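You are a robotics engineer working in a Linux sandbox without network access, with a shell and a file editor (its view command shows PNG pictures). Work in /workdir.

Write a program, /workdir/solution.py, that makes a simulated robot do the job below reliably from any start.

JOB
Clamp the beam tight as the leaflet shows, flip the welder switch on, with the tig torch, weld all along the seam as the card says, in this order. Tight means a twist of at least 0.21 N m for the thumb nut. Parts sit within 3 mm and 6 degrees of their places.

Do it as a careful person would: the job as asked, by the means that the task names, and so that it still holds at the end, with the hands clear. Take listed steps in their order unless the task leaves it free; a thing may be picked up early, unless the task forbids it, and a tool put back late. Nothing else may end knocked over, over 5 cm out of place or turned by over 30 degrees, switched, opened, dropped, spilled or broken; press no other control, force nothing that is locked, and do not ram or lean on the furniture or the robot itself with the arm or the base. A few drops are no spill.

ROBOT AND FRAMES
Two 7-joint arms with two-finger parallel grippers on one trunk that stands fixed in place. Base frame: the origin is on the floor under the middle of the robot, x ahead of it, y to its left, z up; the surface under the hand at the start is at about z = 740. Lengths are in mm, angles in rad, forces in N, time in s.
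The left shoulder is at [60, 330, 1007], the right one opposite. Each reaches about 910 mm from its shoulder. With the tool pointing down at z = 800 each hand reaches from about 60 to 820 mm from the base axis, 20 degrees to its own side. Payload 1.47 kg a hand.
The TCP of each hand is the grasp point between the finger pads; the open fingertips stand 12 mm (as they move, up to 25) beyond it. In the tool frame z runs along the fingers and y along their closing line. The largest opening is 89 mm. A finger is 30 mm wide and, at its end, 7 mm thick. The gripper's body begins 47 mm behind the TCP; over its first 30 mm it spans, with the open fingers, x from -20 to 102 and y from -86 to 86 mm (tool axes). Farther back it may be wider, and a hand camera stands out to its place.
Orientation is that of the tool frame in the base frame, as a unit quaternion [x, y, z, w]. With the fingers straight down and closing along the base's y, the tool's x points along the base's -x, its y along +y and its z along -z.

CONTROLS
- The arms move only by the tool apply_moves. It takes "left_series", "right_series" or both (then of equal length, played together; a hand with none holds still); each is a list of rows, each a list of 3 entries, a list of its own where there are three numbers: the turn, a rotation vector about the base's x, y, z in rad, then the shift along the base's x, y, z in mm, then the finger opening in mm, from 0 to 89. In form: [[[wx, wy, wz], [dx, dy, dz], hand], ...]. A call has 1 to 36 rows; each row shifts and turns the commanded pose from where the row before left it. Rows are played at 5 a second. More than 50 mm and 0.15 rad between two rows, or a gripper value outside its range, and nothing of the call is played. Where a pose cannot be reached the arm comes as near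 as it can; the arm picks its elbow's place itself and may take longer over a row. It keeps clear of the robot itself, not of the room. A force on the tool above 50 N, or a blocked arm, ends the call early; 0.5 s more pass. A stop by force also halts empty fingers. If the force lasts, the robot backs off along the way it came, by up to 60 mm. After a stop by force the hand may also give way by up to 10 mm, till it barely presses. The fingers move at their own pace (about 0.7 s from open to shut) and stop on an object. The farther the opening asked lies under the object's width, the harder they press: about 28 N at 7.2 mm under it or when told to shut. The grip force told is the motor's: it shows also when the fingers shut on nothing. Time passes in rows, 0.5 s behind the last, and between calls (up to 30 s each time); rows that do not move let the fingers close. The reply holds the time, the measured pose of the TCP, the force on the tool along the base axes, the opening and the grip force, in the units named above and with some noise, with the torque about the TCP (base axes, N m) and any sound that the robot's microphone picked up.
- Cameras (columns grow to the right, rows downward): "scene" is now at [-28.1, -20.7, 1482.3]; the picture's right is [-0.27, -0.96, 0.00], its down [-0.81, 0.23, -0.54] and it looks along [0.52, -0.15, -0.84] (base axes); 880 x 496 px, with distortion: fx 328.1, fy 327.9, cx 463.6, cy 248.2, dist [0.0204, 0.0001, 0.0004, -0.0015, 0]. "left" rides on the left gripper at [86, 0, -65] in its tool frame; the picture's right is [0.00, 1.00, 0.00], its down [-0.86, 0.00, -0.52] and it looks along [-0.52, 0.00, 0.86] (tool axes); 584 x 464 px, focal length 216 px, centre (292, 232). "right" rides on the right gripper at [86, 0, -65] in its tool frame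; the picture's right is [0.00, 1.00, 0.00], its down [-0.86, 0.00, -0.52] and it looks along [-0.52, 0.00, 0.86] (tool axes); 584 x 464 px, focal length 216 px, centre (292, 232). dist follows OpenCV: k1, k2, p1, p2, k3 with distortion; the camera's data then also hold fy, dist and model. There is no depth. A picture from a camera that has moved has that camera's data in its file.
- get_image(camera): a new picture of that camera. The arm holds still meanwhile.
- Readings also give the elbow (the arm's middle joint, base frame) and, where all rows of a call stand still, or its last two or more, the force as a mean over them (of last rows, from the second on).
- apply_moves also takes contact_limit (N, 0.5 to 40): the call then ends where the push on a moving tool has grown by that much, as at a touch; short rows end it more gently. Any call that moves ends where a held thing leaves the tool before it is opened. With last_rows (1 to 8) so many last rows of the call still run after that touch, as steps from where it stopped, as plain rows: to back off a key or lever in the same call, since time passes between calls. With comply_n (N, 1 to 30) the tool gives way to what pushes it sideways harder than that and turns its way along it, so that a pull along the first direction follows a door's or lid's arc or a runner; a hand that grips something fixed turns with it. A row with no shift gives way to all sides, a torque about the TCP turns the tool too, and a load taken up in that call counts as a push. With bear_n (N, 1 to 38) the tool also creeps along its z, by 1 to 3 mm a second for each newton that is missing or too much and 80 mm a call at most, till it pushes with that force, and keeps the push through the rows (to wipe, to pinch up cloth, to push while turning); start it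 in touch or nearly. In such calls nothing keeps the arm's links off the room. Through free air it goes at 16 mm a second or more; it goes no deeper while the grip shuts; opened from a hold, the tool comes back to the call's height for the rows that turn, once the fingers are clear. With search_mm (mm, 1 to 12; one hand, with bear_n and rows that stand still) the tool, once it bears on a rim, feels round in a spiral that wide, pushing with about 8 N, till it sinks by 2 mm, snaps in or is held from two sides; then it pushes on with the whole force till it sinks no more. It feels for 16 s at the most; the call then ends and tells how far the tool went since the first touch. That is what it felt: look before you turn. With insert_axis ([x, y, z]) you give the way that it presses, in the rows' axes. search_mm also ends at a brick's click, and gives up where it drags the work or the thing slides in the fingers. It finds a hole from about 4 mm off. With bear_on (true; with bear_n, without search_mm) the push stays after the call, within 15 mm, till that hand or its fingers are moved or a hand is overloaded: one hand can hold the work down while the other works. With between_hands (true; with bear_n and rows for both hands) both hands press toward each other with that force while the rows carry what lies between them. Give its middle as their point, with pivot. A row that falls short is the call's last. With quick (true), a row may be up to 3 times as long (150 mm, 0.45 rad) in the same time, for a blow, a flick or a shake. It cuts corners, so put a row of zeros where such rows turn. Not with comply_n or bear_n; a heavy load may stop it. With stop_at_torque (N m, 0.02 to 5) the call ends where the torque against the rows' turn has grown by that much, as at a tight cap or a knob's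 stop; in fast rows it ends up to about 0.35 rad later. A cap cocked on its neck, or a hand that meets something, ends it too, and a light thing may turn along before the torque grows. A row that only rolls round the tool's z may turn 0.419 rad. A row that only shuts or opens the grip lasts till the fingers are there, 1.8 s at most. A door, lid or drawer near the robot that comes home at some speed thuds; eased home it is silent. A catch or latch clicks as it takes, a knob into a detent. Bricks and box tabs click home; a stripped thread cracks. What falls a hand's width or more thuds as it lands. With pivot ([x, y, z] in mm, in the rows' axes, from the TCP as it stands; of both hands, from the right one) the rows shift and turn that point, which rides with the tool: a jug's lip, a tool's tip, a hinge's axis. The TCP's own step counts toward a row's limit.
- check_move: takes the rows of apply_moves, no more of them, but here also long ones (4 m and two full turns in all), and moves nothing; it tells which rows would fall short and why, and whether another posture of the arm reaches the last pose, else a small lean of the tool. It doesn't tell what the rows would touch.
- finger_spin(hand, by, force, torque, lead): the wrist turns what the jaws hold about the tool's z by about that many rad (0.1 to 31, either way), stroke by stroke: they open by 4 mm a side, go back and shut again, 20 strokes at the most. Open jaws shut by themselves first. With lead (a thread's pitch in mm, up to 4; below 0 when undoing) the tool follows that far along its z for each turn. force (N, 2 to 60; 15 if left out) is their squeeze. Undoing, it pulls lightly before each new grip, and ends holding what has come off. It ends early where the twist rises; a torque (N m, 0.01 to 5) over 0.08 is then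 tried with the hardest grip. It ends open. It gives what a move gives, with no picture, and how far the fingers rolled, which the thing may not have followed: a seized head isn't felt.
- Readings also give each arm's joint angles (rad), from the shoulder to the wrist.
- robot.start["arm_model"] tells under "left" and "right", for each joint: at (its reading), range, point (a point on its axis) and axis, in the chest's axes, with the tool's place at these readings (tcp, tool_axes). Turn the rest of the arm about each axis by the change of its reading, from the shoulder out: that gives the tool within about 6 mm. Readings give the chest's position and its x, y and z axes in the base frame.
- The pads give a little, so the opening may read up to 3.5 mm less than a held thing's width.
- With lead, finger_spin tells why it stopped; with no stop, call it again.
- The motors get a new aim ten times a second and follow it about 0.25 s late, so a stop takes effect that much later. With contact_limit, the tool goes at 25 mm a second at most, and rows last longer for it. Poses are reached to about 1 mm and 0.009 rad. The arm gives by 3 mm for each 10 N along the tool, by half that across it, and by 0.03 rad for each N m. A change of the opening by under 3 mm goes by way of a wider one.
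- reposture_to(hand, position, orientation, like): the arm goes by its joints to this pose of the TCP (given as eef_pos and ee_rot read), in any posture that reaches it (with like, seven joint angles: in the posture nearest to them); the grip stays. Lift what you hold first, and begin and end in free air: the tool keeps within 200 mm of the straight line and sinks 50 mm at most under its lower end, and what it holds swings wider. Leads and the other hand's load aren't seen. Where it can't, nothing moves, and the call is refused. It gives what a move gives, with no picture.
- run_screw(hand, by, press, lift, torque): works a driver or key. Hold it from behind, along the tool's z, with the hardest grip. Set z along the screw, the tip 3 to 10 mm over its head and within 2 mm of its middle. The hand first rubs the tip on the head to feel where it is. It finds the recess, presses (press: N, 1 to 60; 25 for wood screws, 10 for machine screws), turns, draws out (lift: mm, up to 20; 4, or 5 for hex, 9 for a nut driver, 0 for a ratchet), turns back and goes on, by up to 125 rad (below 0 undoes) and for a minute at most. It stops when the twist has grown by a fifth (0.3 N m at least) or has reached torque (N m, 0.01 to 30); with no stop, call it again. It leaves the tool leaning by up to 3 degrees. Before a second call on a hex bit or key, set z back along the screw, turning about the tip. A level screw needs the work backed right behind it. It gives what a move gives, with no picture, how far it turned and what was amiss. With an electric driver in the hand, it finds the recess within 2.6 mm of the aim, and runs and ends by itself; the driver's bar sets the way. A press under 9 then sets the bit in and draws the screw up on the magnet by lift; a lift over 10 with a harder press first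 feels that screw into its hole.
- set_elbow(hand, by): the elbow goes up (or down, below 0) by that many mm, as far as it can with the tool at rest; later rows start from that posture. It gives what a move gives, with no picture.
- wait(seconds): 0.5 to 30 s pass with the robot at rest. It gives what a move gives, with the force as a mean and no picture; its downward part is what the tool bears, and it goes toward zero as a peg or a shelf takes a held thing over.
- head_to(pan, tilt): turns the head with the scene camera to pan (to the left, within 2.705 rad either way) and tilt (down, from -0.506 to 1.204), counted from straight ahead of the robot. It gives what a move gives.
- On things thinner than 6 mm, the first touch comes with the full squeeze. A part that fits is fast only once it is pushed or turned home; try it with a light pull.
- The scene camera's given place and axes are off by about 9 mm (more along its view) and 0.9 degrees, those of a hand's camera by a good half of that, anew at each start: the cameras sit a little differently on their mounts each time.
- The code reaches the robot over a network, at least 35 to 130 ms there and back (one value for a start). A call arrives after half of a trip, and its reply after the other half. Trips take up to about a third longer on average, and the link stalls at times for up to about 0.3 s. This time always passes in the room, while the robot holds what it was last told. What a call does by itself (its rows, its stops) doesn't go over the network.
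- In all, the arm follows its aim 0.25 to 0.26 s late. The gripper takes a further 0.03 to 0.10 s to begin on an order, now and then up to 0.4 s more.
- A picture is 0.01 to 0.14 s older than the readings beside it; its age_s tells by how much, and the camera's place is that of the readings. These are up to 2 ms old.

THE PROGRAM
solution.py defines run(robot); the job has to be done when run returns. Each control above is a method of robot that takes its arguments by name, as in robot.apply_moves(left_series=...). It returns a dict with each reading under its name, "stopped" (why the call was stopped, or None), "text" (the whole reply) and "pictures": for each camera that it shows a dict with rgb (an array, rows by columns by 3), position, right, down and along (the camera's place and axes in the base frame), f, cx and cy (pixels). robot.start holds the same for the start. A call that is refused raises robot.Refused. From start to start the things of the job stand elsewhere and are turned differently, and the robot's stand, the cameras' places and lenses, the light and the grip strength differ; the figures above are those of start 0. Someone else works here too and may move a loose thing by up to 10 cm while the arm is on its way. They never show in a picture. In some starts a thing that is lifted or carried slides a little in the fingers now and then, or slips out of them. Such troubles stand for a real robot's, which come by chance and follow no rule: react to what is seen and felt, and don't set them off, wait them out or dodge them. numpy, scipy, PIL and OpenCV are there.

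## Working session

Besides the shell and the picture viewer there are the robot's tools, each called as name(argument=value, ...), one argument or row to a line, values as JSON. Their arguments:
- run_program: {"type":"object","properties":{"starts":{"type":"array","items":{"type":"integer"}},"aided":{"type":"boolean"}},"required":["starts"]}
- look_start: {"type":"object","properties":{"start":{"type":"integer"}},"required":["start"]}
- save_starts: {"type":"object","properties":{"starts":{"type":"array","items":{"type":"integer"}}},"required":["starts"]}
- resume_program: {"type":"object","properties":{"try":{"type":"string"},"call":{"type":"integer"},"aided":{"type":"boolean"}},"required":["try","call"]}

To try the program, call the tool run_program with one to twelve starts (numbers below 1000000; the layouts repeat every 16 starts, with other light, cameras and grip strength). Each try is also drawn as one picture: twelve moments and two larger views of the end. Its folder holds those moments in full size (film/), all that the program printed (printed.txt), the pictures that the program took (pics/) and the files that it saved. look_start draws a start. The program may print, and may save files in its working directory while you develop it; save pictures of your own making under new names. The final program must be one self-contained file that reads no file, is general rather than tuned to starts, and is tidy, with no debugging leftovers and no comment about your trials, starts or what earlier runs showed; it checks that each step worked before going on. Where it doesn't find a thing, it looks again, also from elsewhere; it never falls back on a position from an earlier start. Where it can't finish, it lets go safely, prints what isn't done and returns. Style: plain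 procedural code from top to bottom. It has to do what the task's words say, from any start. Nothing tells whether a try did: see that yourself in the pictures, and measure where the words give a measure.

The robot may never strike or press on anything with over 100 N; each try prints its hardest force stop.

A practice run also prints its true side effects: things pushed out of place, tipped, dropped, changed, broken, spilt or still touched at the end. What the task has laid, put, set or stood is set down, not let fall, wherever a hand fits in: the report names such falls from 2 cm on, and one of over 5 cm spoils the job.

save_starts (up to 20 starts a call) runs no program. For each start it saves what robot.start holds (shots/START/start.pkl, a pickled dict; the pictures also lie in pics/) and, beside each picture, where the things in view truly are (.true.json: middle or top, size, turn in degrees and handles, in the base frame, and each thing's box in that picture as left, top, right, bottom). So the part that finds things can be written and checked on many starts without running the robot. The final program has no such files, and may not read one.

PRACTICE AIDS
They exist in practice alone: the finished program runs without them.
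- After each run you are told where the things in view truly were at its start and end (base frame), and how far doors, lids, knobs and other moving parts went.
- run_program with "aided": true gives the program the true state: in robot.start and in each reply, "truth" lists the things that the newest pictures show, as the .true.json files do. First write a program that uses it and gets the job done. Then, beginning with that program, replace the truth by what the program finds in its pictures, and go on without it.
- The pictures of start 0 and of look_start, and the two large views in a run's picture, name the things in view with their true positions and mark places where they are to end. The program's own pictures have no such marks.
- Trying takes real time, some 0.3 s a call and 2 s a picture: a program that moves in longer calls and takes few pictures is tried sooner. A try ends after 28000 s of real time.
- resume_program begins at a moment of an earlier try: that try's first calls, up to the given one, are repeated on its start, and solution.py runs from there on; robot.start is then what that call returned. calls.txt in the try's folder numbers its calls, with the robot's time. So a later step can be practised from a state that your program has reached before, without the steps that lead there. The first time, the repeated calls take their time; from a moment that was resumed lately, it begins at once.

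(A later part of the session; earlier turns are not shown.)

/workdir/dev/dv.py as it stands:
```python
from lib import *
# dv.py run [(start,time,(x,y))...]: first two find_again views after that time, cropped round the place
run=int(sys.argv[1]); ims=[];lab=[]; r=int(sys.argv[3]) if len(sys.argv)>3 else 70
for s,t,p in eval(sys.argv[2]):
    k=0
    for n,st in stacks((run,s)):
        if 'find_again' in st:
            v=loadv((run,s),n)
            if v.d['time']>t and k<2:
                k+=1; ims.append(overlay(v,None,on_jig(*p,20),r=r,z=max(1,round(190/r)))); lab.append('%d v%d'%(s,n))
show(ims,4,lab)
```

run_program(
  starts=[0,1,2,3,4,5,6,7,9,10,11,13],
  aided=true,
)

```text
start 0: the program ran to its end; ended at 1094 s after 623 calls; force stops 0; side effects: none; picture: runs/022_start0/film.png
truly, at the start (base frame, mm): long box tube middle [343.0, -246.0, 752.0], turned -88.0 degrees; run-off piece middle [309.0, 51.0, 752.0], turned -35.0 degrees; clamp strap middle [584.0, 103.0, 747.0], turned -168.0 degrees; long box tube middle [416.0, -294.0, 752.0], turned 89.0 degrees; run-off piece middle [616.0, 285.0, 752.0], turned -124.0 degrees; clamp strap middle [355.0, 271.0, 747.0], turned 71.0 degrees; thumb nut middle [346.0, 121.0, 748.0], turned 21.0 degrees; thumb nut middle [496.0, 119.0, 748.0], turned 22.0 degrees; welder switch middle [450.0, -660.0, 791.0], turned to 0.0 degrees (shut 0.0, open 90.0); tig torch middle [424.0, -545.0, 804.0], turned 0.0 degrees; beam jig middle [515.0, -220.0, 772.0], turned -90.0 degrees
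truly, at the end (base frame, mm): long box tube middle [527.0, -220.0, 764.0], turned -90.0 degrees; run-off piece middle [515.0, -434.0, 764.0], turned 0.0 degrees; clamp strap middle [558.0, -220.0, 784.0], turned 90.0 degrees; long box tube middle [502.0, -221.0, 764.0], turned 90.0 degrees; run-off piece middle [516.0, -6.0, 764.0], turned -180.0 degrees; clamp strap middle [226.0, -21.0, 53.0], turned -125.0 degrees; thumb nut middle [346.0, 121.0, 748.0], turned 21.0 degrees; thumb nut middle [425.0, 94.0, 748.0], turned 12.0 degrees; welder switch middle [450.0, -660.0, 791.0], turned to 0.0 degrees (shut 0.0, open 90.0); tig torch middle [424.0, -545.0, 804.0], turned 0.0 degrees; beam jig middle [515.0, -220.0, 772.0], turned -90.0 degrees; brass bush middle [420.0, 680.0, 747.0], turned -90.0 degrees
truly, parts that move: welder switch turns from 0 (shut) to 90 (open) degrees: 0 at the start, 0 to 0 on the way, 0 at the end
FAILED a strap can't be found
END robot time 1093.9 calls 623 views 75 real 990 wall 21:19:28

start 1: the program ran to its end; ended at 371 s after 247 calls; force stops 0; side effects: none; picture: runs/022_start1/film.png
truly, at the start (base frame, mm): long box tube middle [273.0, 175.0, 752.0], turned -91.0 degrees; run-off piece middle [352.0, 465.0, 752.0], turned -64.0 degrees; clamp strap middle [344.0, 576.0, 747.0], turned -122.0 degrees; long box tube middle [331.0, 206.0, 752.0], turned -87.0 degrees; run-off piece middle [307.0, 691.0, 752.0], turned 109.0 degrees; clamp strap middle [582.0, 717.0, 747.0], turned -119.0 degrees; thumb nut middle [457.0, 540.0, 748.0], turned -122.0 degrees; thumb nut middle [617.0, 469.0, 748.0], turned 167.0 degrees; welder switch middle [400.0, -210.0, 791.0], turned to 0.0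 degrees (shut 0.0, open 90.0); tig torch middle [374.0, -95.0, 804.0], turned 0.0 degrees; beam jig middle [465.0, 230.0, 772.0], turned -90.0 degrees; tig lead middle [625.0, -126.0, 755.0]
truly, at the end (base frame, mm): long box tube middle [452.0, 230.0, 764.0], turned -90.0 degrees; run-off piece middle [465.0, 17.0, 764.0], turned 0.0 degrees; clamp strap middle [502.0, 247.0, 777.0], turned -94.0 degrees; long box tube middle [477.0, 231.0, 764.0], turned -90.0 degrees; run-off piece middle [465.0, 444.0, 764.0], turned -180.0 degrees; clamp strap middle [582.0, 717.0, 747.0], turned -119.0 degrees; thumb nut middle [457.0, 540.0, 748.0], turned -122.0 degrees; thumb nut middle [617.0, 469.0, 748.0], turned 167.0 degrees; welder switch middle [400.0, -210.0, 791.0], turned to 0.0 degrees (shut 0.0, open 90.0); tig torch middle [374.0, -95.0, 804.0], turned 0.0 degrees; beam jig middle [465.0, 230.0, 772.0], turned -90.0 degrees
truly, parts that move: welder switch turns from 0 (shut) to 90 (open) degrees: 0 at the start, 0 to 0 on the way, 0 at the end
FAILED a strap can't be found
END robot time 370.9 calls 247 views 42 real 390 wall 21:09:32

start 2: the program ran to its end; ended at 716 s after 441 calls; force stops 0; side effects: none; picture: runs/022_start2/film.png
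truly, at the start (base frame, mm): long box tube middle [318.0, -35.0, 752.0], turned -89.0 degrees; run-off piece middle [469.0, 365.0, 752.0], turned -96.0 degrees; clamp strap middle [346.0, 251.0, 747.0], turned 42.0 degrees; long box tube middle [389.0, -62.0, 752.0], turned -86.0 degrees; run-off piece middle [562.0, 270.0, 752.0], turned 153.0 degrees; clamp strap middle [475.0, 232.0, 747.0], turned 132.0 degrees; thumb nut middle [709.0, -73.0, 748.0], turned -123.0 degrees; thumb nut middle [626.0, 237.0, 748.0], turned -151.0 degrees; welder switch middle [450.0, -510.0, 791.0], turned to 0.0 degrees (shut 0.0, open 90.0); tig torch middle [424.0, -395.0, 804.0], turned 0.0 degrees; beam jig middle [515.0, -70.0, 772.0], turned -90.0 degrees; tig lead middle [674.0, -426.0, 755.0]
truly, at the end (base frame, mm): long box tube middle [503.0, -71.0, 764.0], turned -90.0 degrees; run-off piece middle [515.0, 144.0, 764.0], turned -180.0 degrees; clamp strap middle [309.0, 164.0, 752.0], turned 53.0 degrees; long box tube middle [528.0, -69.0, 764.0], turned -90.0 degrees; run-off piece middle [515.0, -284.0, 764.0], turned 0.0 degrees; clamp strap middle [557.0, -69.0, 784.0], turned 90.0 degrees; thumb nut middle [709.0, -73.0, 748.0], turned -123.0 degrees; thumb nut middle [626.0, 237.0, 748.0], turned -151.0 degrees; welder switch middle [450.0, -510.0, 791.0], turned to 0.0 degrees (shut 0.0, open 90.0); tig torch middle [424.0, -395.0, 804.0], turned 0.0 degrees; beam jig middle [515.0, -70.0, 772.0], turned -90.0 degrees; lock cap middle [355.0, 790.0, 748.0], turned -90.0 degrees; brass bush middle [420.0, 830.0, 747.0], turned -90.0 degrees
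truly, parts that move: welder switch turns from 0 (shut) to 90 (open) degrees: 0 at the start, 0 to 0 on the way, 0 at the end
FAILED a strap won't go into its place
END robot time 715.9 calls 441 views 65 real 706 wall 21:14:38

start 3: the program ran to its end; ended at 737 s after 477 calls; force stops 0; side effects: none; picture: runs/022_start3/film.png
truly, at the start (base frame, mm): long box tube middle [445.0, 58.0, 752.0], turned 89.0 degrees; run-off piece middle [672.0, 522.0, 752.0], turned 73.0 degrees; clamp strap middle [609.0, 449.0, 747.0], turned -126.0 degrees; long box tube middle [533.0, 73.0, 752.0], turned -83.0 degrees; run-off piece middle [539.0, 313.0, 752.0], turned 162.0 degrees; clamp strap middle [476.0, 566.0, 747.0], turned -144.0 degrees; thumb nut middle [470.0, 379.0, 748.0], turned 7.0 degrees; thumb nut middle [564.0, 535.0, 748.0], turned 113.0 degrees; welder switch middle [600.0, -310.0, 791.0], turned to 0.0 degrees (shut 0.0, open 90.0); tig torch middle [574.0, -195.0, 804.0], turned 0.0 degrees; beam jig middle [665.0, 130.0, 772.0], turned -90.0 degrees
truly, at the end (base frame, mm): long box tube middle [653.0, 130.0, 764.0], turned 90.0 degrees; run-off piece middle [666.0, 344.0, 764.0], turned 0.0 degrees; clamp strap middle [707.0, 129.0, 784.0], turned -90.0 degrees; long box tube middle [678.0, 131.0, 764.0], turned -90.0 degrees; run-off piece middle [666.0, -84.0, 764.0], turned 0.0 degrees; clamp strap middle [623.0, 129.0, 784.0], turned -90.0 degrees; thumb nut middle [707.0, 130.0, 807.0], turned -165.0 degrees; thumb nut middle [623.0, 130.0, 807.0], turned 135.0 degrees; welder switch middle [600.0, -310.0, 791.0], turned to 0.0 degrees (shut 0.0, open 90.0); tig torch middle [574.0, -195.0,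 804.0], turned 0.0 degrees; beam jig middle [665.0, 130.0, 772.0], turned -90.0 degrees
truly, parts that move: welder switch turns from 0 (shut) to 90 (open) degrees: 0 at the start, 0 to 0 on the way, 0 at the end
LAID IN
END robot time 736.8 calls 477 views 71 real 747 wall 21:14:45

start 4: the program ran to its end; ended at 707 s after 462 calls; force stops 0; side effects: none; picture: runs/022_start4/film.png
truly, at the start (base frame, mm): long box tube middle [256.0, 81.0, 752.0], turned -99.0 degrees; run-off piece middle [555.0, 526.0, 752.0], turned -40.0 degrees; clamp strap middle [632.0, 214.0, 747.0], turned -180.0 degrees; long box tube middle [344.0, 156.0, 752.0], turned -88.0 degrees; run-off piece middle [291.0, 455.0, 752.0], turned -88.0 degrees; clamp strap middle [334.0, 621.0, 747.0], turned -11.0 degrees; thumb nut middle [363.0, 542.0, 748.0], turned 24.0 degrees; thumb nut middle [407.0, 452.0, 748.0], turned -134.0 degrees; welder switch middle [400.0, -310.0, 791.0], turned to 0.0 degrees (shut 0.0, open 90.0); tig torch middle [374.0, -195.0, 804.0], turned 0.0 degrees; beam jig middle [465.0, 130.0, 772.0], turned -90.0 degrees
truly, at the end (base frame, mm): long box tube middle [453.0, 131.0, 764.0], turned -90.0 degrees; run-off piece middle [465.0, -83.0, 764.0], turned -1.0 degrees; clamp strap middle [508.0, 130.0, 784.0], turned 90.0 degrees; long box tube middle [478.0, 131.0, 764.0], turned -90.0 degrees; run-off piece middle [465.0, 344.0, 764.0], turned 180.0 degrees; clamp strap middle [424.0, 130.0, 784.0], turned -90.0 degrees; thumb nut middle [423.0, 130.0, 807.0], turned -77.0 degrees; thumb nut middle [507.0, 130.0, 807.0], turned -136.0 degrees; welder switch middle [400.0, -310.0, 791.0], turned to 0.0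 degrees (shut 0.0, open 90.0); tig torch middle [374.0, -195.0, 804.0], turned 0.0 degrees; beam jig middle [465.0, 130.0, 772.0], turned -90.0 degrees
truly, parts that move: welder switch turns from 0 (shut) to 90 (open) degrees: 0 at the start, 0 to 0 on the way, 0 at the end
LAID IN
END robot time 706.9 calls 462 views 66 real 742 wall 21:14:40

start 5: the program ran to its end; ended at 949 s after 585 calls; force stops 0; side effects: none; picture: runs/022_start5/film.png
truly, at the start (base frame, mm): long box tube middle [274.0, 31.0, 752.0], turned -98.0 degrees; run-off piece middle [582.0, 352.0, 752.0], turned 175.0 degrees; clamp strap middle [398.0, 354.0, 747.0], turned 11.0 degrees; long box tube middle [360.0, 30.0, 752.0], turned 92.0 degrees; run-off piece middle [486.0, 343.0, 752.0], turned 155.0 degrees; clamp strap middle [307.0, 367.0, 747.0], turned -109.0 degrees; thumb nut middle [564.0, 517.0, 748.0], turned 64.0 degrees; thumb nut middle [550.0, 421.0, 748.0], turned 40.0 degrees; welder switch middle [400.0, -410.0, 791.0], turned to 0.0 degrees (shut 0.0, open 90.0); tig torch middle [374.0, -295.0, 804.0], turned 0.0 degrees; beam jig middle [465.0, 30.0, 772.0], turned -90.0 degrees
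truly, at the end (base frame, mm): long box tube middle [478.0, 31.0, 764.0], turned -90.0 degrees; run-off piece middle [465.0, 244.0, 764.0], turned 180.0 degrees; clamp strap middle [507.0, 30.0, 784.0], turned 90.0 degrees; long box tube middle [453.0, 30.0, 764.0], turned 90.0 degrees; run-off piece middle [465.0, -183.0, 764.0], turned -180.0 degrees; clamp strap middle [423.0, 30.0, 784.0], turned -90.0 degrees; thumb nut middle [382.0, 130.0, 751.0], turned -133.0 degrees; thumb nut middle [507.0, 30.0, 807.0], turned 103.0 degrees; welder switch middle [400.0, -410.0, 791.0], turned to 0.0 degrees (shut 0.0, open 90.0); tig torch middle [374.0, -295.0, 804.0], turned 0.0 degrees; beam jig middle [465.0, 30.0, 772.0], turned -90.0 degrees; lock cap middle [305.0, 890.0, 748.0], turned -90.0 degrees
truly, parts that move: welder switch turns from 0 (shut) to 90 (open) degrees: 0 at the start, 0 to 0 on the way, 0 at the end
FAILED a nut won't go into its place
END robot time 949.2 calls 585 views 92 real 947 wall 21:17:57

start 6: the program ran to its end; ended at 638 s after 404 calls; force stops 0; side effects: none; picture: runs/022_start6/film.png
truly, at the start (base frame, mm): long box tube middle [271.0, -44.0, 752.0], turned -96.0 degrees; run-off piece middle [541.0, 369.0, 752.0], turned -83.0 degrees; clamp strap middle [368.0, 301.0, 747.0], turned 137.0 degrees; long box tube middle [344.0, -2.0, 752.0], turned -93.0 degrees; run-off piece middle [345.0, 442.0, 752.0], turned 108.0 degrees; clamp strap middle [538.0, 294.0, 747.0], turned -39.0 degrees; thumb nut middle [344.0, 365.0, 748.0], turned -80.0 degrees; thumb nut middle [443.0, 377.0, 748.0], turned 73.0 degrees; welder switch middle [400.0, -460.0, 791.0], turned to 0.0 degrees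 (shut 0.0, open 90.0); tig torch middle [374.0, -345.0, 804.0], turned 0.0 degrees; beam jig middle [465.0, -20.0, 772.0], turned -90.0 degrees
truly, at the end (base frame, mm): long box tube middle [453.0, -20.0, 764.0], turned -90.0 degrees; run-off piece middle [466.0, -234.0, 764.0], turned -180.0 degrees; clamp strap middle [423.0, -20.0, 784.0], turned 90.0 degrees; long box tube middle [478.0, -19.0, 764.0], turned -90.0 degrees; run-off piece middle [465.0, 194.0, 764.0], turned -180.0 degrees; clamp strap middle [508.0, -20.0, 784.0], turned -90.0 degrees; thumb nut middle [423.0, -20.0, 807.0], turned -74.0 degrees; thumb nut middle [507.0, -20.0, 807.0], turned -165.0 degrees; welder switch middle [400.0, -460.0, 791.0], turned to 0.0 degrees (shut 0.0, open 90.0); tig torch middle [374.0, -345.0, 804.0], turned 0.0 degrees; beam jig middle [465.0, -20.0, 772.0], turned -90.0 degrees; end plate middle [450.0, 845.0, 766.0], turned 0.0 degrees
truly, parts that move: welder switch turns from 0 (shut) to 90 (open) degrees: 0 at the start, 0 to 0 on the way, 0 at the end
LAID IN
END robot time 637.8 calls 404 views 55 real 658 wall 21:13:57

start 7: the program ran to its end; ended at 608 s after 390 calls; force stops 0; side effects: none; picture: runs/022_start7/film.png
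truly, at the start (base frame, mm): long box tube middle [333.0, -249.0, 752.0], turned -94.0 degrees; run-off piece middle [433.0, 260.0, 752.0], turned 88.0 degrees; clamp strap middle [389.0, 172.0, 747.0], turned 159.0 degrees; long box tube middle [398.0, -212.0, 752.0], turned -87.0 degrees; run-off piece middle [452.0, 146.0, 752.0], turned 120.0 degrees; clamp strap middle [683.0, 23.0, 747.0], turned -113.0 degrees; thumb nut middle [551.0, 239.0, 748.0], turned -147.0 degrees; thumb nut middle [619.0, 58.0, 748.0], turned -95.0 degrees; welder switch middle [450.0, -660.0, 791.0], turned to 0.0 degrees (shut 0.0, open 90.0); tig torch middle [424.0, -545.0, 804.0], turned 0.0 degrees; beam jig middle [515.0, -220.0, 772.0], turned -90.0 degrees; tig lead middle [675.0, -576.0, 755.0]
truly, at the end (base frame, mm): long box tube middle [502.0, -221.0, 764.0], turned -90.0 degrees; run-off piece middle [515.0, -6.0, 764.0], turned 0.0 degrees; clamp strap middle [474.0, -219.0, 784.0], turned 90.0 degrees; long box tube middle [528.0, -221.0, 764.0], turned -90.0 degrees; run-off piece middle [516.0, -433.0, 764.0], turned -180.0 degrees; clamp strap middle [558.0, -219.0, 784.0], turned -90.0 degrees; thumb nut middle [473.0, -220.0, 807.0], turned -144.0 degrees; thumb nut middle [557.0, -220.0, 807.0], turned -99.0 degrees; welder switch middle [450.0, -660.0, 791.0], turned to 0.0 degrees (shut 0.0, open 90.0); tig torch middle [424.0, -545.0, 804.0], turned 0.0 degrees; beam jig middle [515.0, -220.0, 772.0], turned -90.0 degrees; lock cap middle [355.0, 640.0, 748.0], turned -90.0 degrees; brass bush middle [420.0, 680.0, 747.0], turned -90.0 degrees; end plate middle [500.0, 705.0, 766.0], turned 0.0 degrees
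truly, parts that move: welder switch turns from 0 (shut) to 90 (open) degrees: 0 at the start, 0 to 0 on the way, 0 at the end
LAID IN
END robot time 608.0 calls 390 views 53 real 675 wall 21:12:34

start 9: the program ran to its end; ended at 1173 s after 675 calls; force stops 0; side effects: none; picture: runs/022_start9/film.png
truly, at the start (base frame, mm): long box tube middle [375.0, -10.0, 752.0], turned -84.0 degrees; run-off piece middle [410.0, 260.0, 752.0], turned -163.0 degrees; clamp strap middle [531.0, 338.0, 747.0], turned 141.0 degrees; long box tube middle [455.0, 17.0, 752.0], turned -89.0 degrees; run-off piece middle [452.0, 505.0, 752.0], turned -167.0 degrees; clamp strap middle [463.0, 324.0, 747.0], turned -125.0 degrees; thumb nut middle [601.0, 345.0, 748.0], turned -1.0 degrees; thumb nut middle [581.0, 425.0, 748.0], turned -123.0 degrees; welder switch middle [500.0, -410.0, 791.0], turned to 0.0 degrees (shut 0.0, open 90.0); tig torch middle [474.0, -295.0, 804.0], turned 0.0 degrees; beam jig middle [565.0, 30.0, 772.0], turned -90.0 degrees
truly, at the end (base frame, mm): long box tube middle [553.0, 30.0, 764.0], turned -90.0 degrees; run-off piece middle [566.0, -183.0, 764.0], turned -180.0 degrees; clamp strap middle [608.0, 31.0, 784.0], turned 90.0 degrees; long box tube middle [578.0, 31.0, 764.0], turned -90.0 degrees; run-off piece middle [565.0, 244.0, 764.0], turned 180.0 degrees; clamp strap middle [522.0, 31.0, 784.0], turned -90.0 degrees; thumb nut middle [607.0, 30.0, 807.0], turned -164.0 degrees; thumb nut middle [523.0, 30.0, 807.0], turned 72.0 degrees; welder switch middle [500.0, -410.0, 791.0], turned to 0.0 degrees (shut 0.0, open 90.0); tig torch middle [474.0, -295.0, 804.0], turned 0.0 degrees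; beam jig middle [565.0, 30.0, 772.0], turned -90.0 degrees
truly, parts that move: welder switch turns from 0 (shut) to 90 (open) degrees: 0 at the start, 0 to 0 on the way, 0 at the end
LAID IN
END robot time 1173.1 calls 675 views 101 real 1229 wall 21:21:52

start 10: the program ran to its end; ended at 568 s after 365 calls; force stops 0; side effects: none; picture: runs/022_start10/film.png
truly, at the start (base frame, mm): long box tube middle [274.0, -21.0, 752.0], turned -84.0 degrees; run-off piece middle [447.0, 452.0, 752.0], turned -168.0 degrees; clamp strap middle [574.0, 266.0, 747.0], turned 159.0 degrees; long box tube middle [352.0, 56.0, 752.0], turned -87.0 degrees; run-off piece middle [259.0, 400.0, 752.0], turned -140.0 degrees; clamp strap middle [414.0, 360.0, 747.0], turned 134.0 degrees; thumb nut middle [543.0, 454.0, 748.0], turned 54.0 degrees; thumb nut middle [647.0, 102.0, 748.0], turned -61.0 degrees; welder switch middle [400.0, -410.0, 791.0], turned to 0.0 degrees (shut 0.0, open 90.0); tig torch middle [374.0, -295.0, 804.0], turned 0.0 degrees; beam jig middle [465.0, 30.0, 772.0], turned -90.0 degrees
truly, at the end (base frame, mm): long box tube middle [453.0, 31.0, 764.0], turned -90.0 degrees; run-off piece middle [465.0, -183.0, 764.0], turned 179.0 degrees; clamp strap middle [506.0, 30.0, 784.0], turned -90.0 degrees; long box tube middle [478.0, 31.0, 764.0], turned -90.0 degrees; run-off piece middle [465.0, 243.0, 764.0], turned 180.0 degrees; clamp strap middle [422.0, 30.0, 784.0], turned 90.0 degrees; thumb nut middle [423.0, 30.0, 807.0], turned 51.0 degrees; thumb nut middle [507.0, 30.0, 807.0], turned -161.0 degrees; welder switch middle [400.0, -410.0, 791.0], turned to 0.0 degrees (shut 0.0, open 90.0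); tig torch middle [374.0, -295.0, 804.0], turned 0.0 degrees; beam jig middle [465.0, 30.0, 772.0], turned -90.0 degrees
truly, parts that move: welder switch turns from 0 (shut) to 90 (open) degrees: 0 at the start, 0 to 0 on the way, 0 at the end
LAID IN
END robot time 567.7 calls 365 views 53 real 640 wall 21:12:03

start 11: the program ran to its end; ended at 751 s after 494 calls; force stops 0; side effects: none; picture: runs/022_start11/film.png
truly, at the start (base frame, mm): long box tube middle [702.0, 121.0, 752.0], turned 90.0 degrees; run-off piece middle [375.0, 178.0, 752.0], turned 78.0 degrees; clamp strap middle [366.0, 405.0, 747.0], turned 90.0 degrees; long box tube middle [437.0, 144.0, 752.0], turned -93.0 degrees; run-off piece middle [396.0, 514.0, 752.0], turned 120.0 degrees; clamp strap middle [473.0, 479.0, 747.0], turned 76.0 degrees; thumb nut middle [467.0, 575.0, 748.0], turned -46.0 degrees; thumb nut middle [590.0, 436.0, 748.0], turned 118.0 degrees; welder switch middle [500.0, -310.0, 791.0], turned to 0.0 degrees (shut 0.0, open 90.0); tig torch middle [474.0, -195.0, 804.0], turned 0.0 degrees; beam jig middle [565.0, 130.0, 772.0], turned -90.0 degrees
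truly, at the end (base frame, mm): long box tube middle [578.0, 131.0, 764.0], turned 90.0 degrees; run-off piece middle [564.0, -83.0, 764.0], turned 0.0 degrees; clamp strap middle [523.0, 130.0, 784.0], turned 90.0 degrees; long box tube middle [553.0, 130.0, 764.0], turned -90.0 degrees; run-off piece middle [565.0, 344.0, 764.0], turned -180.0 degrees; clamp strap middle [607.0, 130.0, 784.0], turned 90.0 degrees; thumb nut middle [523.0, 130.0, 807.0], turned -45.0 degrees; thumb nut middle [607.0, 130.0, 807.0], turned 85.0 degrees; welder switch middle [500.0, -310.0, 791.0], turned to 0.0 degrees (shut 0.0, open 90.0); tig torch middle [474.0, -195.0, 804.0], turned 0.0 degrees; beam jig middle [565.0, 130.0, 772.0], turned -90.0 degrees
truly, parts that move: welder switch turns from 0 (shut) to 90 (open) degrees: 0 at the start, 0 to 0 on the way, 0 at the end
LAID IN
END robot time 750.6 calls 494 views 77 real 774 wall 21:15:13

start 13: the program ran to its end; ended at 521 s after 335 calls; force stops 0; side effects: none; picture: runs/022_start13/film.png
truly, at the start (base frame, mm): long box tube middle [317.0, -187.0, 752.0], turned -89.0 degrees; run-off piece middle [368.0, 173.0, 752.0], turned 177.0 degrees; clamp strap middle [380.0, 372.0, 747.0], turned 68.0 degrees; long box tube middle [390.0, -164.0, 752.0], turned -90.0 degrees; run-off piece middle [589.0, 253.0, 752.0], turned -67.0 degrees; clamp strap middle [648.0, -22.0, 747.0], turned 12.0 degrees; thumb nut middle [601.0, 324.0, 748.0], turned 131.0 degrees; thumb nut middle [486.0, 372.0, 748.0], turned -53.0 degrees; welder switch middle [450.0, -560.0, 791.0], turned to 0.0 degrees (shut 0.0, open 90.0); tig torch middle [424.0, -445.0, 804.0], turned 0.0 degrees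; beam jig middle [515.0, -120.0, 772.0], turned -90.0 degrees; tig lead middle [675.0, -476.0, 755.0]
truly, at the end (base frame, mm): long box tube middle [503.0, -119.0, 764.0], turned -90.0 degrees; run-off piece middle [516.0, -333.0, 764.0], turned 0.0 degrees; clamp strap middle [380.0, 372.0, 747.0], turned 68.0 degrees; long box tube middle [528.0, -119.0, 764.0], turned -90.0 degrees; run-off piece middle [516.0, 94.0, 764.0], turned 0.0 degrees; clamp strap middle [558.0, -98.0, 779.0], turned -63.0 degrees; thumb nut middle [601.0, 324.0, 748.0], turned 131.0 degrees; thumb nut middle [486.0, 372.0, 748.0], turned -53.0 degrees; welder switch middle [450.0, -560.0, 791.0], turned to 0.0 degrees (shut 0.0, open 90.0); tig torch middle [424.0, -445.0, 804.0], turned 0.0 degrees; beam jig middle [515.0, -120.0, 772.0], turned -90.0 degrees; lock cap middle [355.0, 740.0, 748.0], turned -90.0 degrees; brass bush middle [420.0, 780.0, 747.0], turned -90.0 degrees
truly, parts that move: welder switch turns from 0 (shut) to 90 (open) degrees: 0 at the start, 0 to 0 on the way, 0 at the end
FAILED a strap can't be found
END robot time 521.0 calls 335 views 49 real 570 wall 21:10:53
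```

```bash
cd /workdir/dev; for s in 0 1 2 5 13; do echo "== $s"; ./lg 22 $s 125 | grep -vE "^ *[0-9.]+ +(#|carry|lower|seat)" | awk '/DROP/{n=NR} {a[NR]=$0} END{for(i=n;i<=NR&&i<n+20;i++)print a[i]}'; done
```

```text
== 0
 741.8   DROP strap 16 17 <-43.5 -2.2 83.5|179.8 -0.2 -0.0>
 744.4  put_back  -> None 
 751.5  find_again {strap <-93.8 43.4 12.0|27.0 -1.1 83.4>} -> None 
 771.7  find_again {strap <-108.3 68.7 12.0|-156.0 -78.4 -33.3>} -> None 
 798.4  find_again {strap <-120.9 99.4 12.0|23.4 -0.2 88.9>} -> None 
 816.1   press_on {strap <-120.9 99.4 12.0|23.4 -0.2 88.9>} [ 394.21 -120.35  759.  ] [-33.81   9.06   0.  ] -> 24.60 
 816.1  drag_clear {strap <-120.9 99.4 12.0|23.4 -0.2 88.9>} -> None 
 826.8  find_again {strap <-144.1 109.1 12.0|23.3 0.2 89.2>} -> None 
 853.3  find_again {strap <-158.9 141.4 12.0|23.5 -0.3 88.6>} -> None 
 880.4  find_again {strap <-172.5 175.9 12.0|23.5 -0.3 88.4>} -> None 
 897.8   press_on {strap <-172.5 175.9 12.0|23.5 -0.3 88.4>} [342.6  -43.76 759.  ] [-35.   0.   0.] -> 27.20 
 897.8  drag_clear {strap <-172.5 175.9 12.0|23.5 -0.3 88.4>} -> None 
 909.0  find_again {strap <-202.2 178.4 12.0|23.7 0.0 89.9>} -> None 
 934.7  find_again {strap <-217.1 211.3 12.0|23.6 -0.2 88.9>} -> None 
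 960.1  find_again {strap <-232.1 244.9 12.0|23.5 0.2 89.2>} -> None 
 976.9   press_on {strap <-232.1 244.9 12.0|23.5 0.2 89.2>} [283.02  25.2  759.  ] [-17.5  -30.31   0.  ] -> 23.30 
 976.9  drag_clear {strap <-232.1 244.9 12.0|23.5 0.2 89.2>} -> None 
 987.0  find_again {strap <-247.8 220.1 12.0|-156.6 -82.1 -35.2>} -> None 
== 1
 297.7   DROP strap 12 13 <42.6 0.6 83.5|179.7 0.0 -0.1>
 300.1  put_back  -> None 
== 2
 455.4   DROP strap 12 12 <-111.5 178.4 45.4|152.9 0.6 -0.3>
 457.8  put_back  -> None 
 464.9  find_again {strap <-159.6 285.6 10.8|136.3 9.2 -12.5>} -> None 
 464.9  plan_next_move {strap <-159.6 285.6 10.8|136.3 9.2 -12.5>} <-42.0 -0.0 44.0|-0.0> ->  (cpu 12.4)
 488.6   close_on  -> False 
 488.6  take  -> False 
 496.2  find_again {strap <-151.4 289.0 11.4|137.5>} -> None 
 496.2  plan_next_move {strap <-151.4 289.0 11.4|137.5>} <-42.0 -0.0 44.0|-0.0> ->  
 504.9   close_on  -> True 
 504.9  take  -> True 
 510.7  put_back  -> None 
 517.7  find_again {strap <-117.7 279.2 12.0|-35.7 -0.5 88.4>} -> None 
 538.9  find_again {strap <-96.9 308.8 12.0|144.4 0.1 89.3>} -> None 
 559.7  find_again {strap <-118.7 280.7 12.0|144.5 -71.3 51.9>} -> None 
 575.9   press_on {strap <-118.7 280.7 12.0|144.5 -71.3 51.9>} [396.53 210.65 759.  ] [-30.31 -17.5    0.  ] -> 23.50 
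 575.9  drag_clear {strap <-118.7 280.7 12.0|144.5 -71.3 51.9>} -> None 
 583.5  find_again {strap <-149.3 262.3 12.0|143.8 0.1 88.1>} -> None 
 604.0  find_again {strap <-169.9 232.6 12.0|143.7 0.1 88.5>} -> None 
 624.4  find_again {strap <-191.2 203.9 12.0|143.7 0.1 88.4>} -> None 
 636.3   press_on {strap <-191.2 203.9 12.0|143.7 0.1 88.4>} [324.03 133.88 759.  ] [-33.81  -9.06   0.  ] -> 25.50 
== 5
 658.6   DROP nut 16 18 <-42.2 1.5 85.5|149.9 -0.1 0.1>
 661.1  put_back  -> None 
 667.9  find_again {nut <-175.4 53.7 8.5|180.0 -0.0 -0.0>} -> None 
 667.9  plan_next_move {nut <-175.4 53.7 8.5|180.0 -0.0 -0.0>} <-42.0 -0.0 66.5|0.0> ->  
 677.3   close_on  -> True 
 677.3  take  -> True 
 699.7  find_again {nut <98.3 492.1 8.5|0.0>} -> None 
 699.7  plan_next_move {nut <98.3 492.1 8.5|0.0>} <-42.0 -0.0 66.5|0.0> ->  
 708.6   close_on  -> True 
 708.6  take  -> True 
 753.1  lies_home  <-42.0 -0.0 66.5|0.0> -> False 
 760.3  find_again {nut <-22.8 2.3 51.5|-154.9 -80.4 -37.3>} -> None 
 777.5  find_again {nut <-80.7 99.2 14.2|-4.5 -53.0 9.0>} -> None 
 797.2  find_again {nut <-81.4 99.9 12.6|0.2 -51.9 -0.8>} -> None 
 797.2  plan_next_move {nut <-81.4 99.9 12.6|0.2 -51.9 -0.8>} <-42.0 -0.0 66.5|0.0> ->  (cpu 7.7)
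 816.7   press_on {nut <-81.4 99.9 12.6|0.2 -51.9 -0.8>} [383.58 130.02 761.1 ] [-35.   0.   0.] -> 27.30 
 816.7  drag_clear {nut <-81.4 99.9 12.6|0.2 -51.9 -0.8>} -> None 
 825.1  find_again {nut <-88.1 100.6 8.5|0.0>} -> None 
 825.1  plan_next_move {nut <-88.1 100.6 8.5|0.0>} <-42.0 -0.0 66.5|0.0> ->  
 831.6  take  -> False 
== 13
 426.3   DROP strap 10 11 <40.8 -0.8 82.4|180.0 0.1 0.2>
 428.9  put_back  -> None 
```

```bash
cd /workdir/dev; ./lg 22 5 150 | awk '$1>677' | cut -c1-150 | head -60; ./lg 22 2 150 | awk '$1>464 && $1<518'; python3 dv.py 22 '[(1,300,(37,17)),(13,428,(43,22)),(5,690,(98,492)),(5,817,(-88,100))]' 40
```

```text
 677.3   close_on  -> True 
 677.3  take  -> True 
 683.1  carry  <99.5 486.8 20.5|90.0 84.8 0.0> -> True 
 686.1    #440 r3 CONTACT F [-0.5, -0.5, 0.0] T [0.0, 0.03, 0.0] w 28.1 at [ 99.92 508.45  33.  ]
 686.1   lower  5 8 -> True 
 686.1  seat  -> True 
 699.7  find_again {nut <98.3 492.1 8.5|0.0>} -> None 
 699.7  plan_next_move {nut <98.3 492.1 8.5|0.0>} <-42.0 -0.0 66.5|0.0> ->  
 708.6   close_on  -> True 
 708.6  take  -> True 
 714.3  carry  <-42.0 -0.0 66.5|150.0> -> True 
 716.8    #460 r4 CONTACT F [-0.5, -0.3, -0.4] T [-0.01, 0.0, -0.01] w 28.1 at [-41.48  -0.35  92.  ]
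 726.1    #461 ['the left tool went since the first touch: [0.6, 1.8, -0.2]', 'stopped in row 2 (left hand): it sank and bears again, or is held from 
 728.6    #463 r5 CONTACT F [-0.2, -0.7, 1.2] T [-0.03, -0.01, 0.0] w 27.5 at [-39.58   0.95  91.  ]
 736.7    #464 ['the left tool went since the first touch: [0.0, 0.1, 0.0]', 'stopped in row 2 (left hand): it sank and bears again, or is held from t
 739.1    #466 r5 CONTACT F [0.2, -1.5, 0.8] T [-0.03, -0.01, -0.01] w 27.5 at [-39.08   0.75  90.3 ]
 747.1    #467 ['the left tool went since the first touch: [-0.2, 0.4, 0.1]', 'stopped in row 2 (left hand): it sank and bears again, or is held from 
 749.5    #469 r5 CONTACT F [0.1, 0.2, 0.7] T [0.02, -0.02, -0.02] w 27.5 at [-37.88   0.25  90.  ]
 749.5   lower  10.00 4.50 -> True 
 749.5  seat  -> True 
 753.1  lies_home  <-42.0 -0.0 66.5|0.0> -> False 
 760.3  find_again {nut <-22.8 2.3 51.5|-154.9 -80.4 -37.3>} -> None 
 777.5  find_again {nut <-80.7 99.2 14.2|-4.5 -53.0 9.0>} -> None 
 785.0  #492 r9 CONTACT F [-2.3, 1.1, 2.9] T [0.05, 0.03, 0.01] w 1.7 at [-83.58  97.65  52.5 ]
 797.2  find_again {nut <-81.4 99.9 12.6|0.2 -51.9 -0.8>} -> None 
 797.2  plan_next_move {nut <-81.4 99.9 12.6|0.2 -51.9 -0.8>} <-42.0 -0.0 66.5|0.0> ->  (cpu 7.7)
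 811.0    #503 r17 CONTACT F [0.1, -0.1, 0.5] T [0.0, 0.02, -0.01] w 0.1 at [-80.08  98.95  52.3 ]
 816.7   press_on {nut <-81.4 99.9 12.6|0.2 -51.9 -0.8>} [383.58 130.02 761.1 ] [-35.   0.   0.] -> 27.30 
 816.7  drag_clear {nut <-81.4 99.9 12.6|0.2 -51.9 -0.8>} -> None 
 825.1  find_again {nut <-88.1 100.6 8.5|0.0>} -> None 
 825.1  plan_next_move {nut <-88.1 100.6 8.5|0.0>} <-42.0 -0.0 66.5|0.0> ->  
 831.6  take  -> False 
 839.0  find_again {nut <-87.6 100.5 8.5|0.0>} -> None 
 839.0  plan_next_move {nut <-87.6 100.5 8.5|0.0>} <-42.0 -0.0 66.5|0.0> ->  
 845.6  take  -> False 
 853.0  find_again {nut <-88.0 100.6 8.5|0.0>} -> None 
 853.0  plan_next_move {nut <-88.0 100.6 8.5|0.0>} <-42.0 -0.0 66.5|0.0> ->  
 859.9    #535 r18 CONTACT F [-0.3, -0.2, 0.7] T [-0.01, -0.01, -0.05] w 1.2 at [-87.88 100.95  45.6 ]
 865.6   press_on {nut <-88.0 100.6 8.5|0.0>} [376.92 130.68 757.  ] [-35.   0.   0.] -> 20.50 
 865.6  drag_clear {nut <-88.0 100.6 8.5|0.0>} -> None 
 874.0  find_again {nut <-85.0 100.1 8.5|0.0>} -> None 
 874.0  plan_next_move {nut <-85.0 100.1 8.5|0.0>} <-42.0 -0.0 66.5|0.0> ->  
 887.7  take  -> False 
 898.3  find_again {nut <-85.1 99.5 8.5|0.0>} -> None 
 898.3  plan_next_move {nut <-85.1 99.5 8.5|0.0>} <-42.0 -0.0 66.5|0.0> ->  
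 907.4  take  -> False 
 918.7  find_again {nut <-85.1 100.0 8.5|0.0>} -> None 
 918.7  plan_next_move {nut <-85.1 100.0 8.5|0.0>} <-42.0 -0.0 66.5|0.0> ->  
 930.1    #575 r17 CONTACT F [-0.1, 0.1, 0.5] T [-0.02, -0.01, 0.01] w 2.0 at [-84.28 101.05  47.4 ]
 935.8   press_on {nut <-85.1 100.0 8.5|0.0>} [379.82 130.06 757.  ] [-35.   0.   0.] -> 24.10 
 935.8  drag_clear {nut <-85.1 100.0 8.5|0.0>} -> None 
 943.6  find_again {nut <-84.9 100.1 8.5|0.0>} -> None 
 464.9  find_again {strap <-159.6 285.6 10.8|136.3 9.2 -12.5>} -> None 
 464.9  plan_next_move {strap <-159.6 285.6 10.8|136.3 9.2 -12.5>} <-42.0 -0.0 44.0|-0.0> ->  (cpu 12.4)
 488.6   close_on  -> False 
 488.6  take  -> False 
 496.2  find_again {strap <-151.4 289.0 11.4|137.5>} -> None 
 496.2  plan_next_move {strap <-151.4 289.0 11.4|137.5>} <-42.0 -0.0 44.0|-0.0> ->  
 504.9   close_on  -> True 
 504.9  take  -> True 
 508.1   #323 r7 the held thing left the tool F [-0.9, -1.4, 0.2] T [0.11, -0.07, -0.01] w 0.2 at [-90.55 135.03  65.2 ] q [ 0.54  0.2   0.09  2.31 -0
 508.1  carry  <-42.0 -0.0 44.0|180.0> -> False 
 510.7  put_back  -> None 
 517.7  find_again {strap <-117.7 279.2 12.0|-35.7 -0.5 88.4>} -> None 
```

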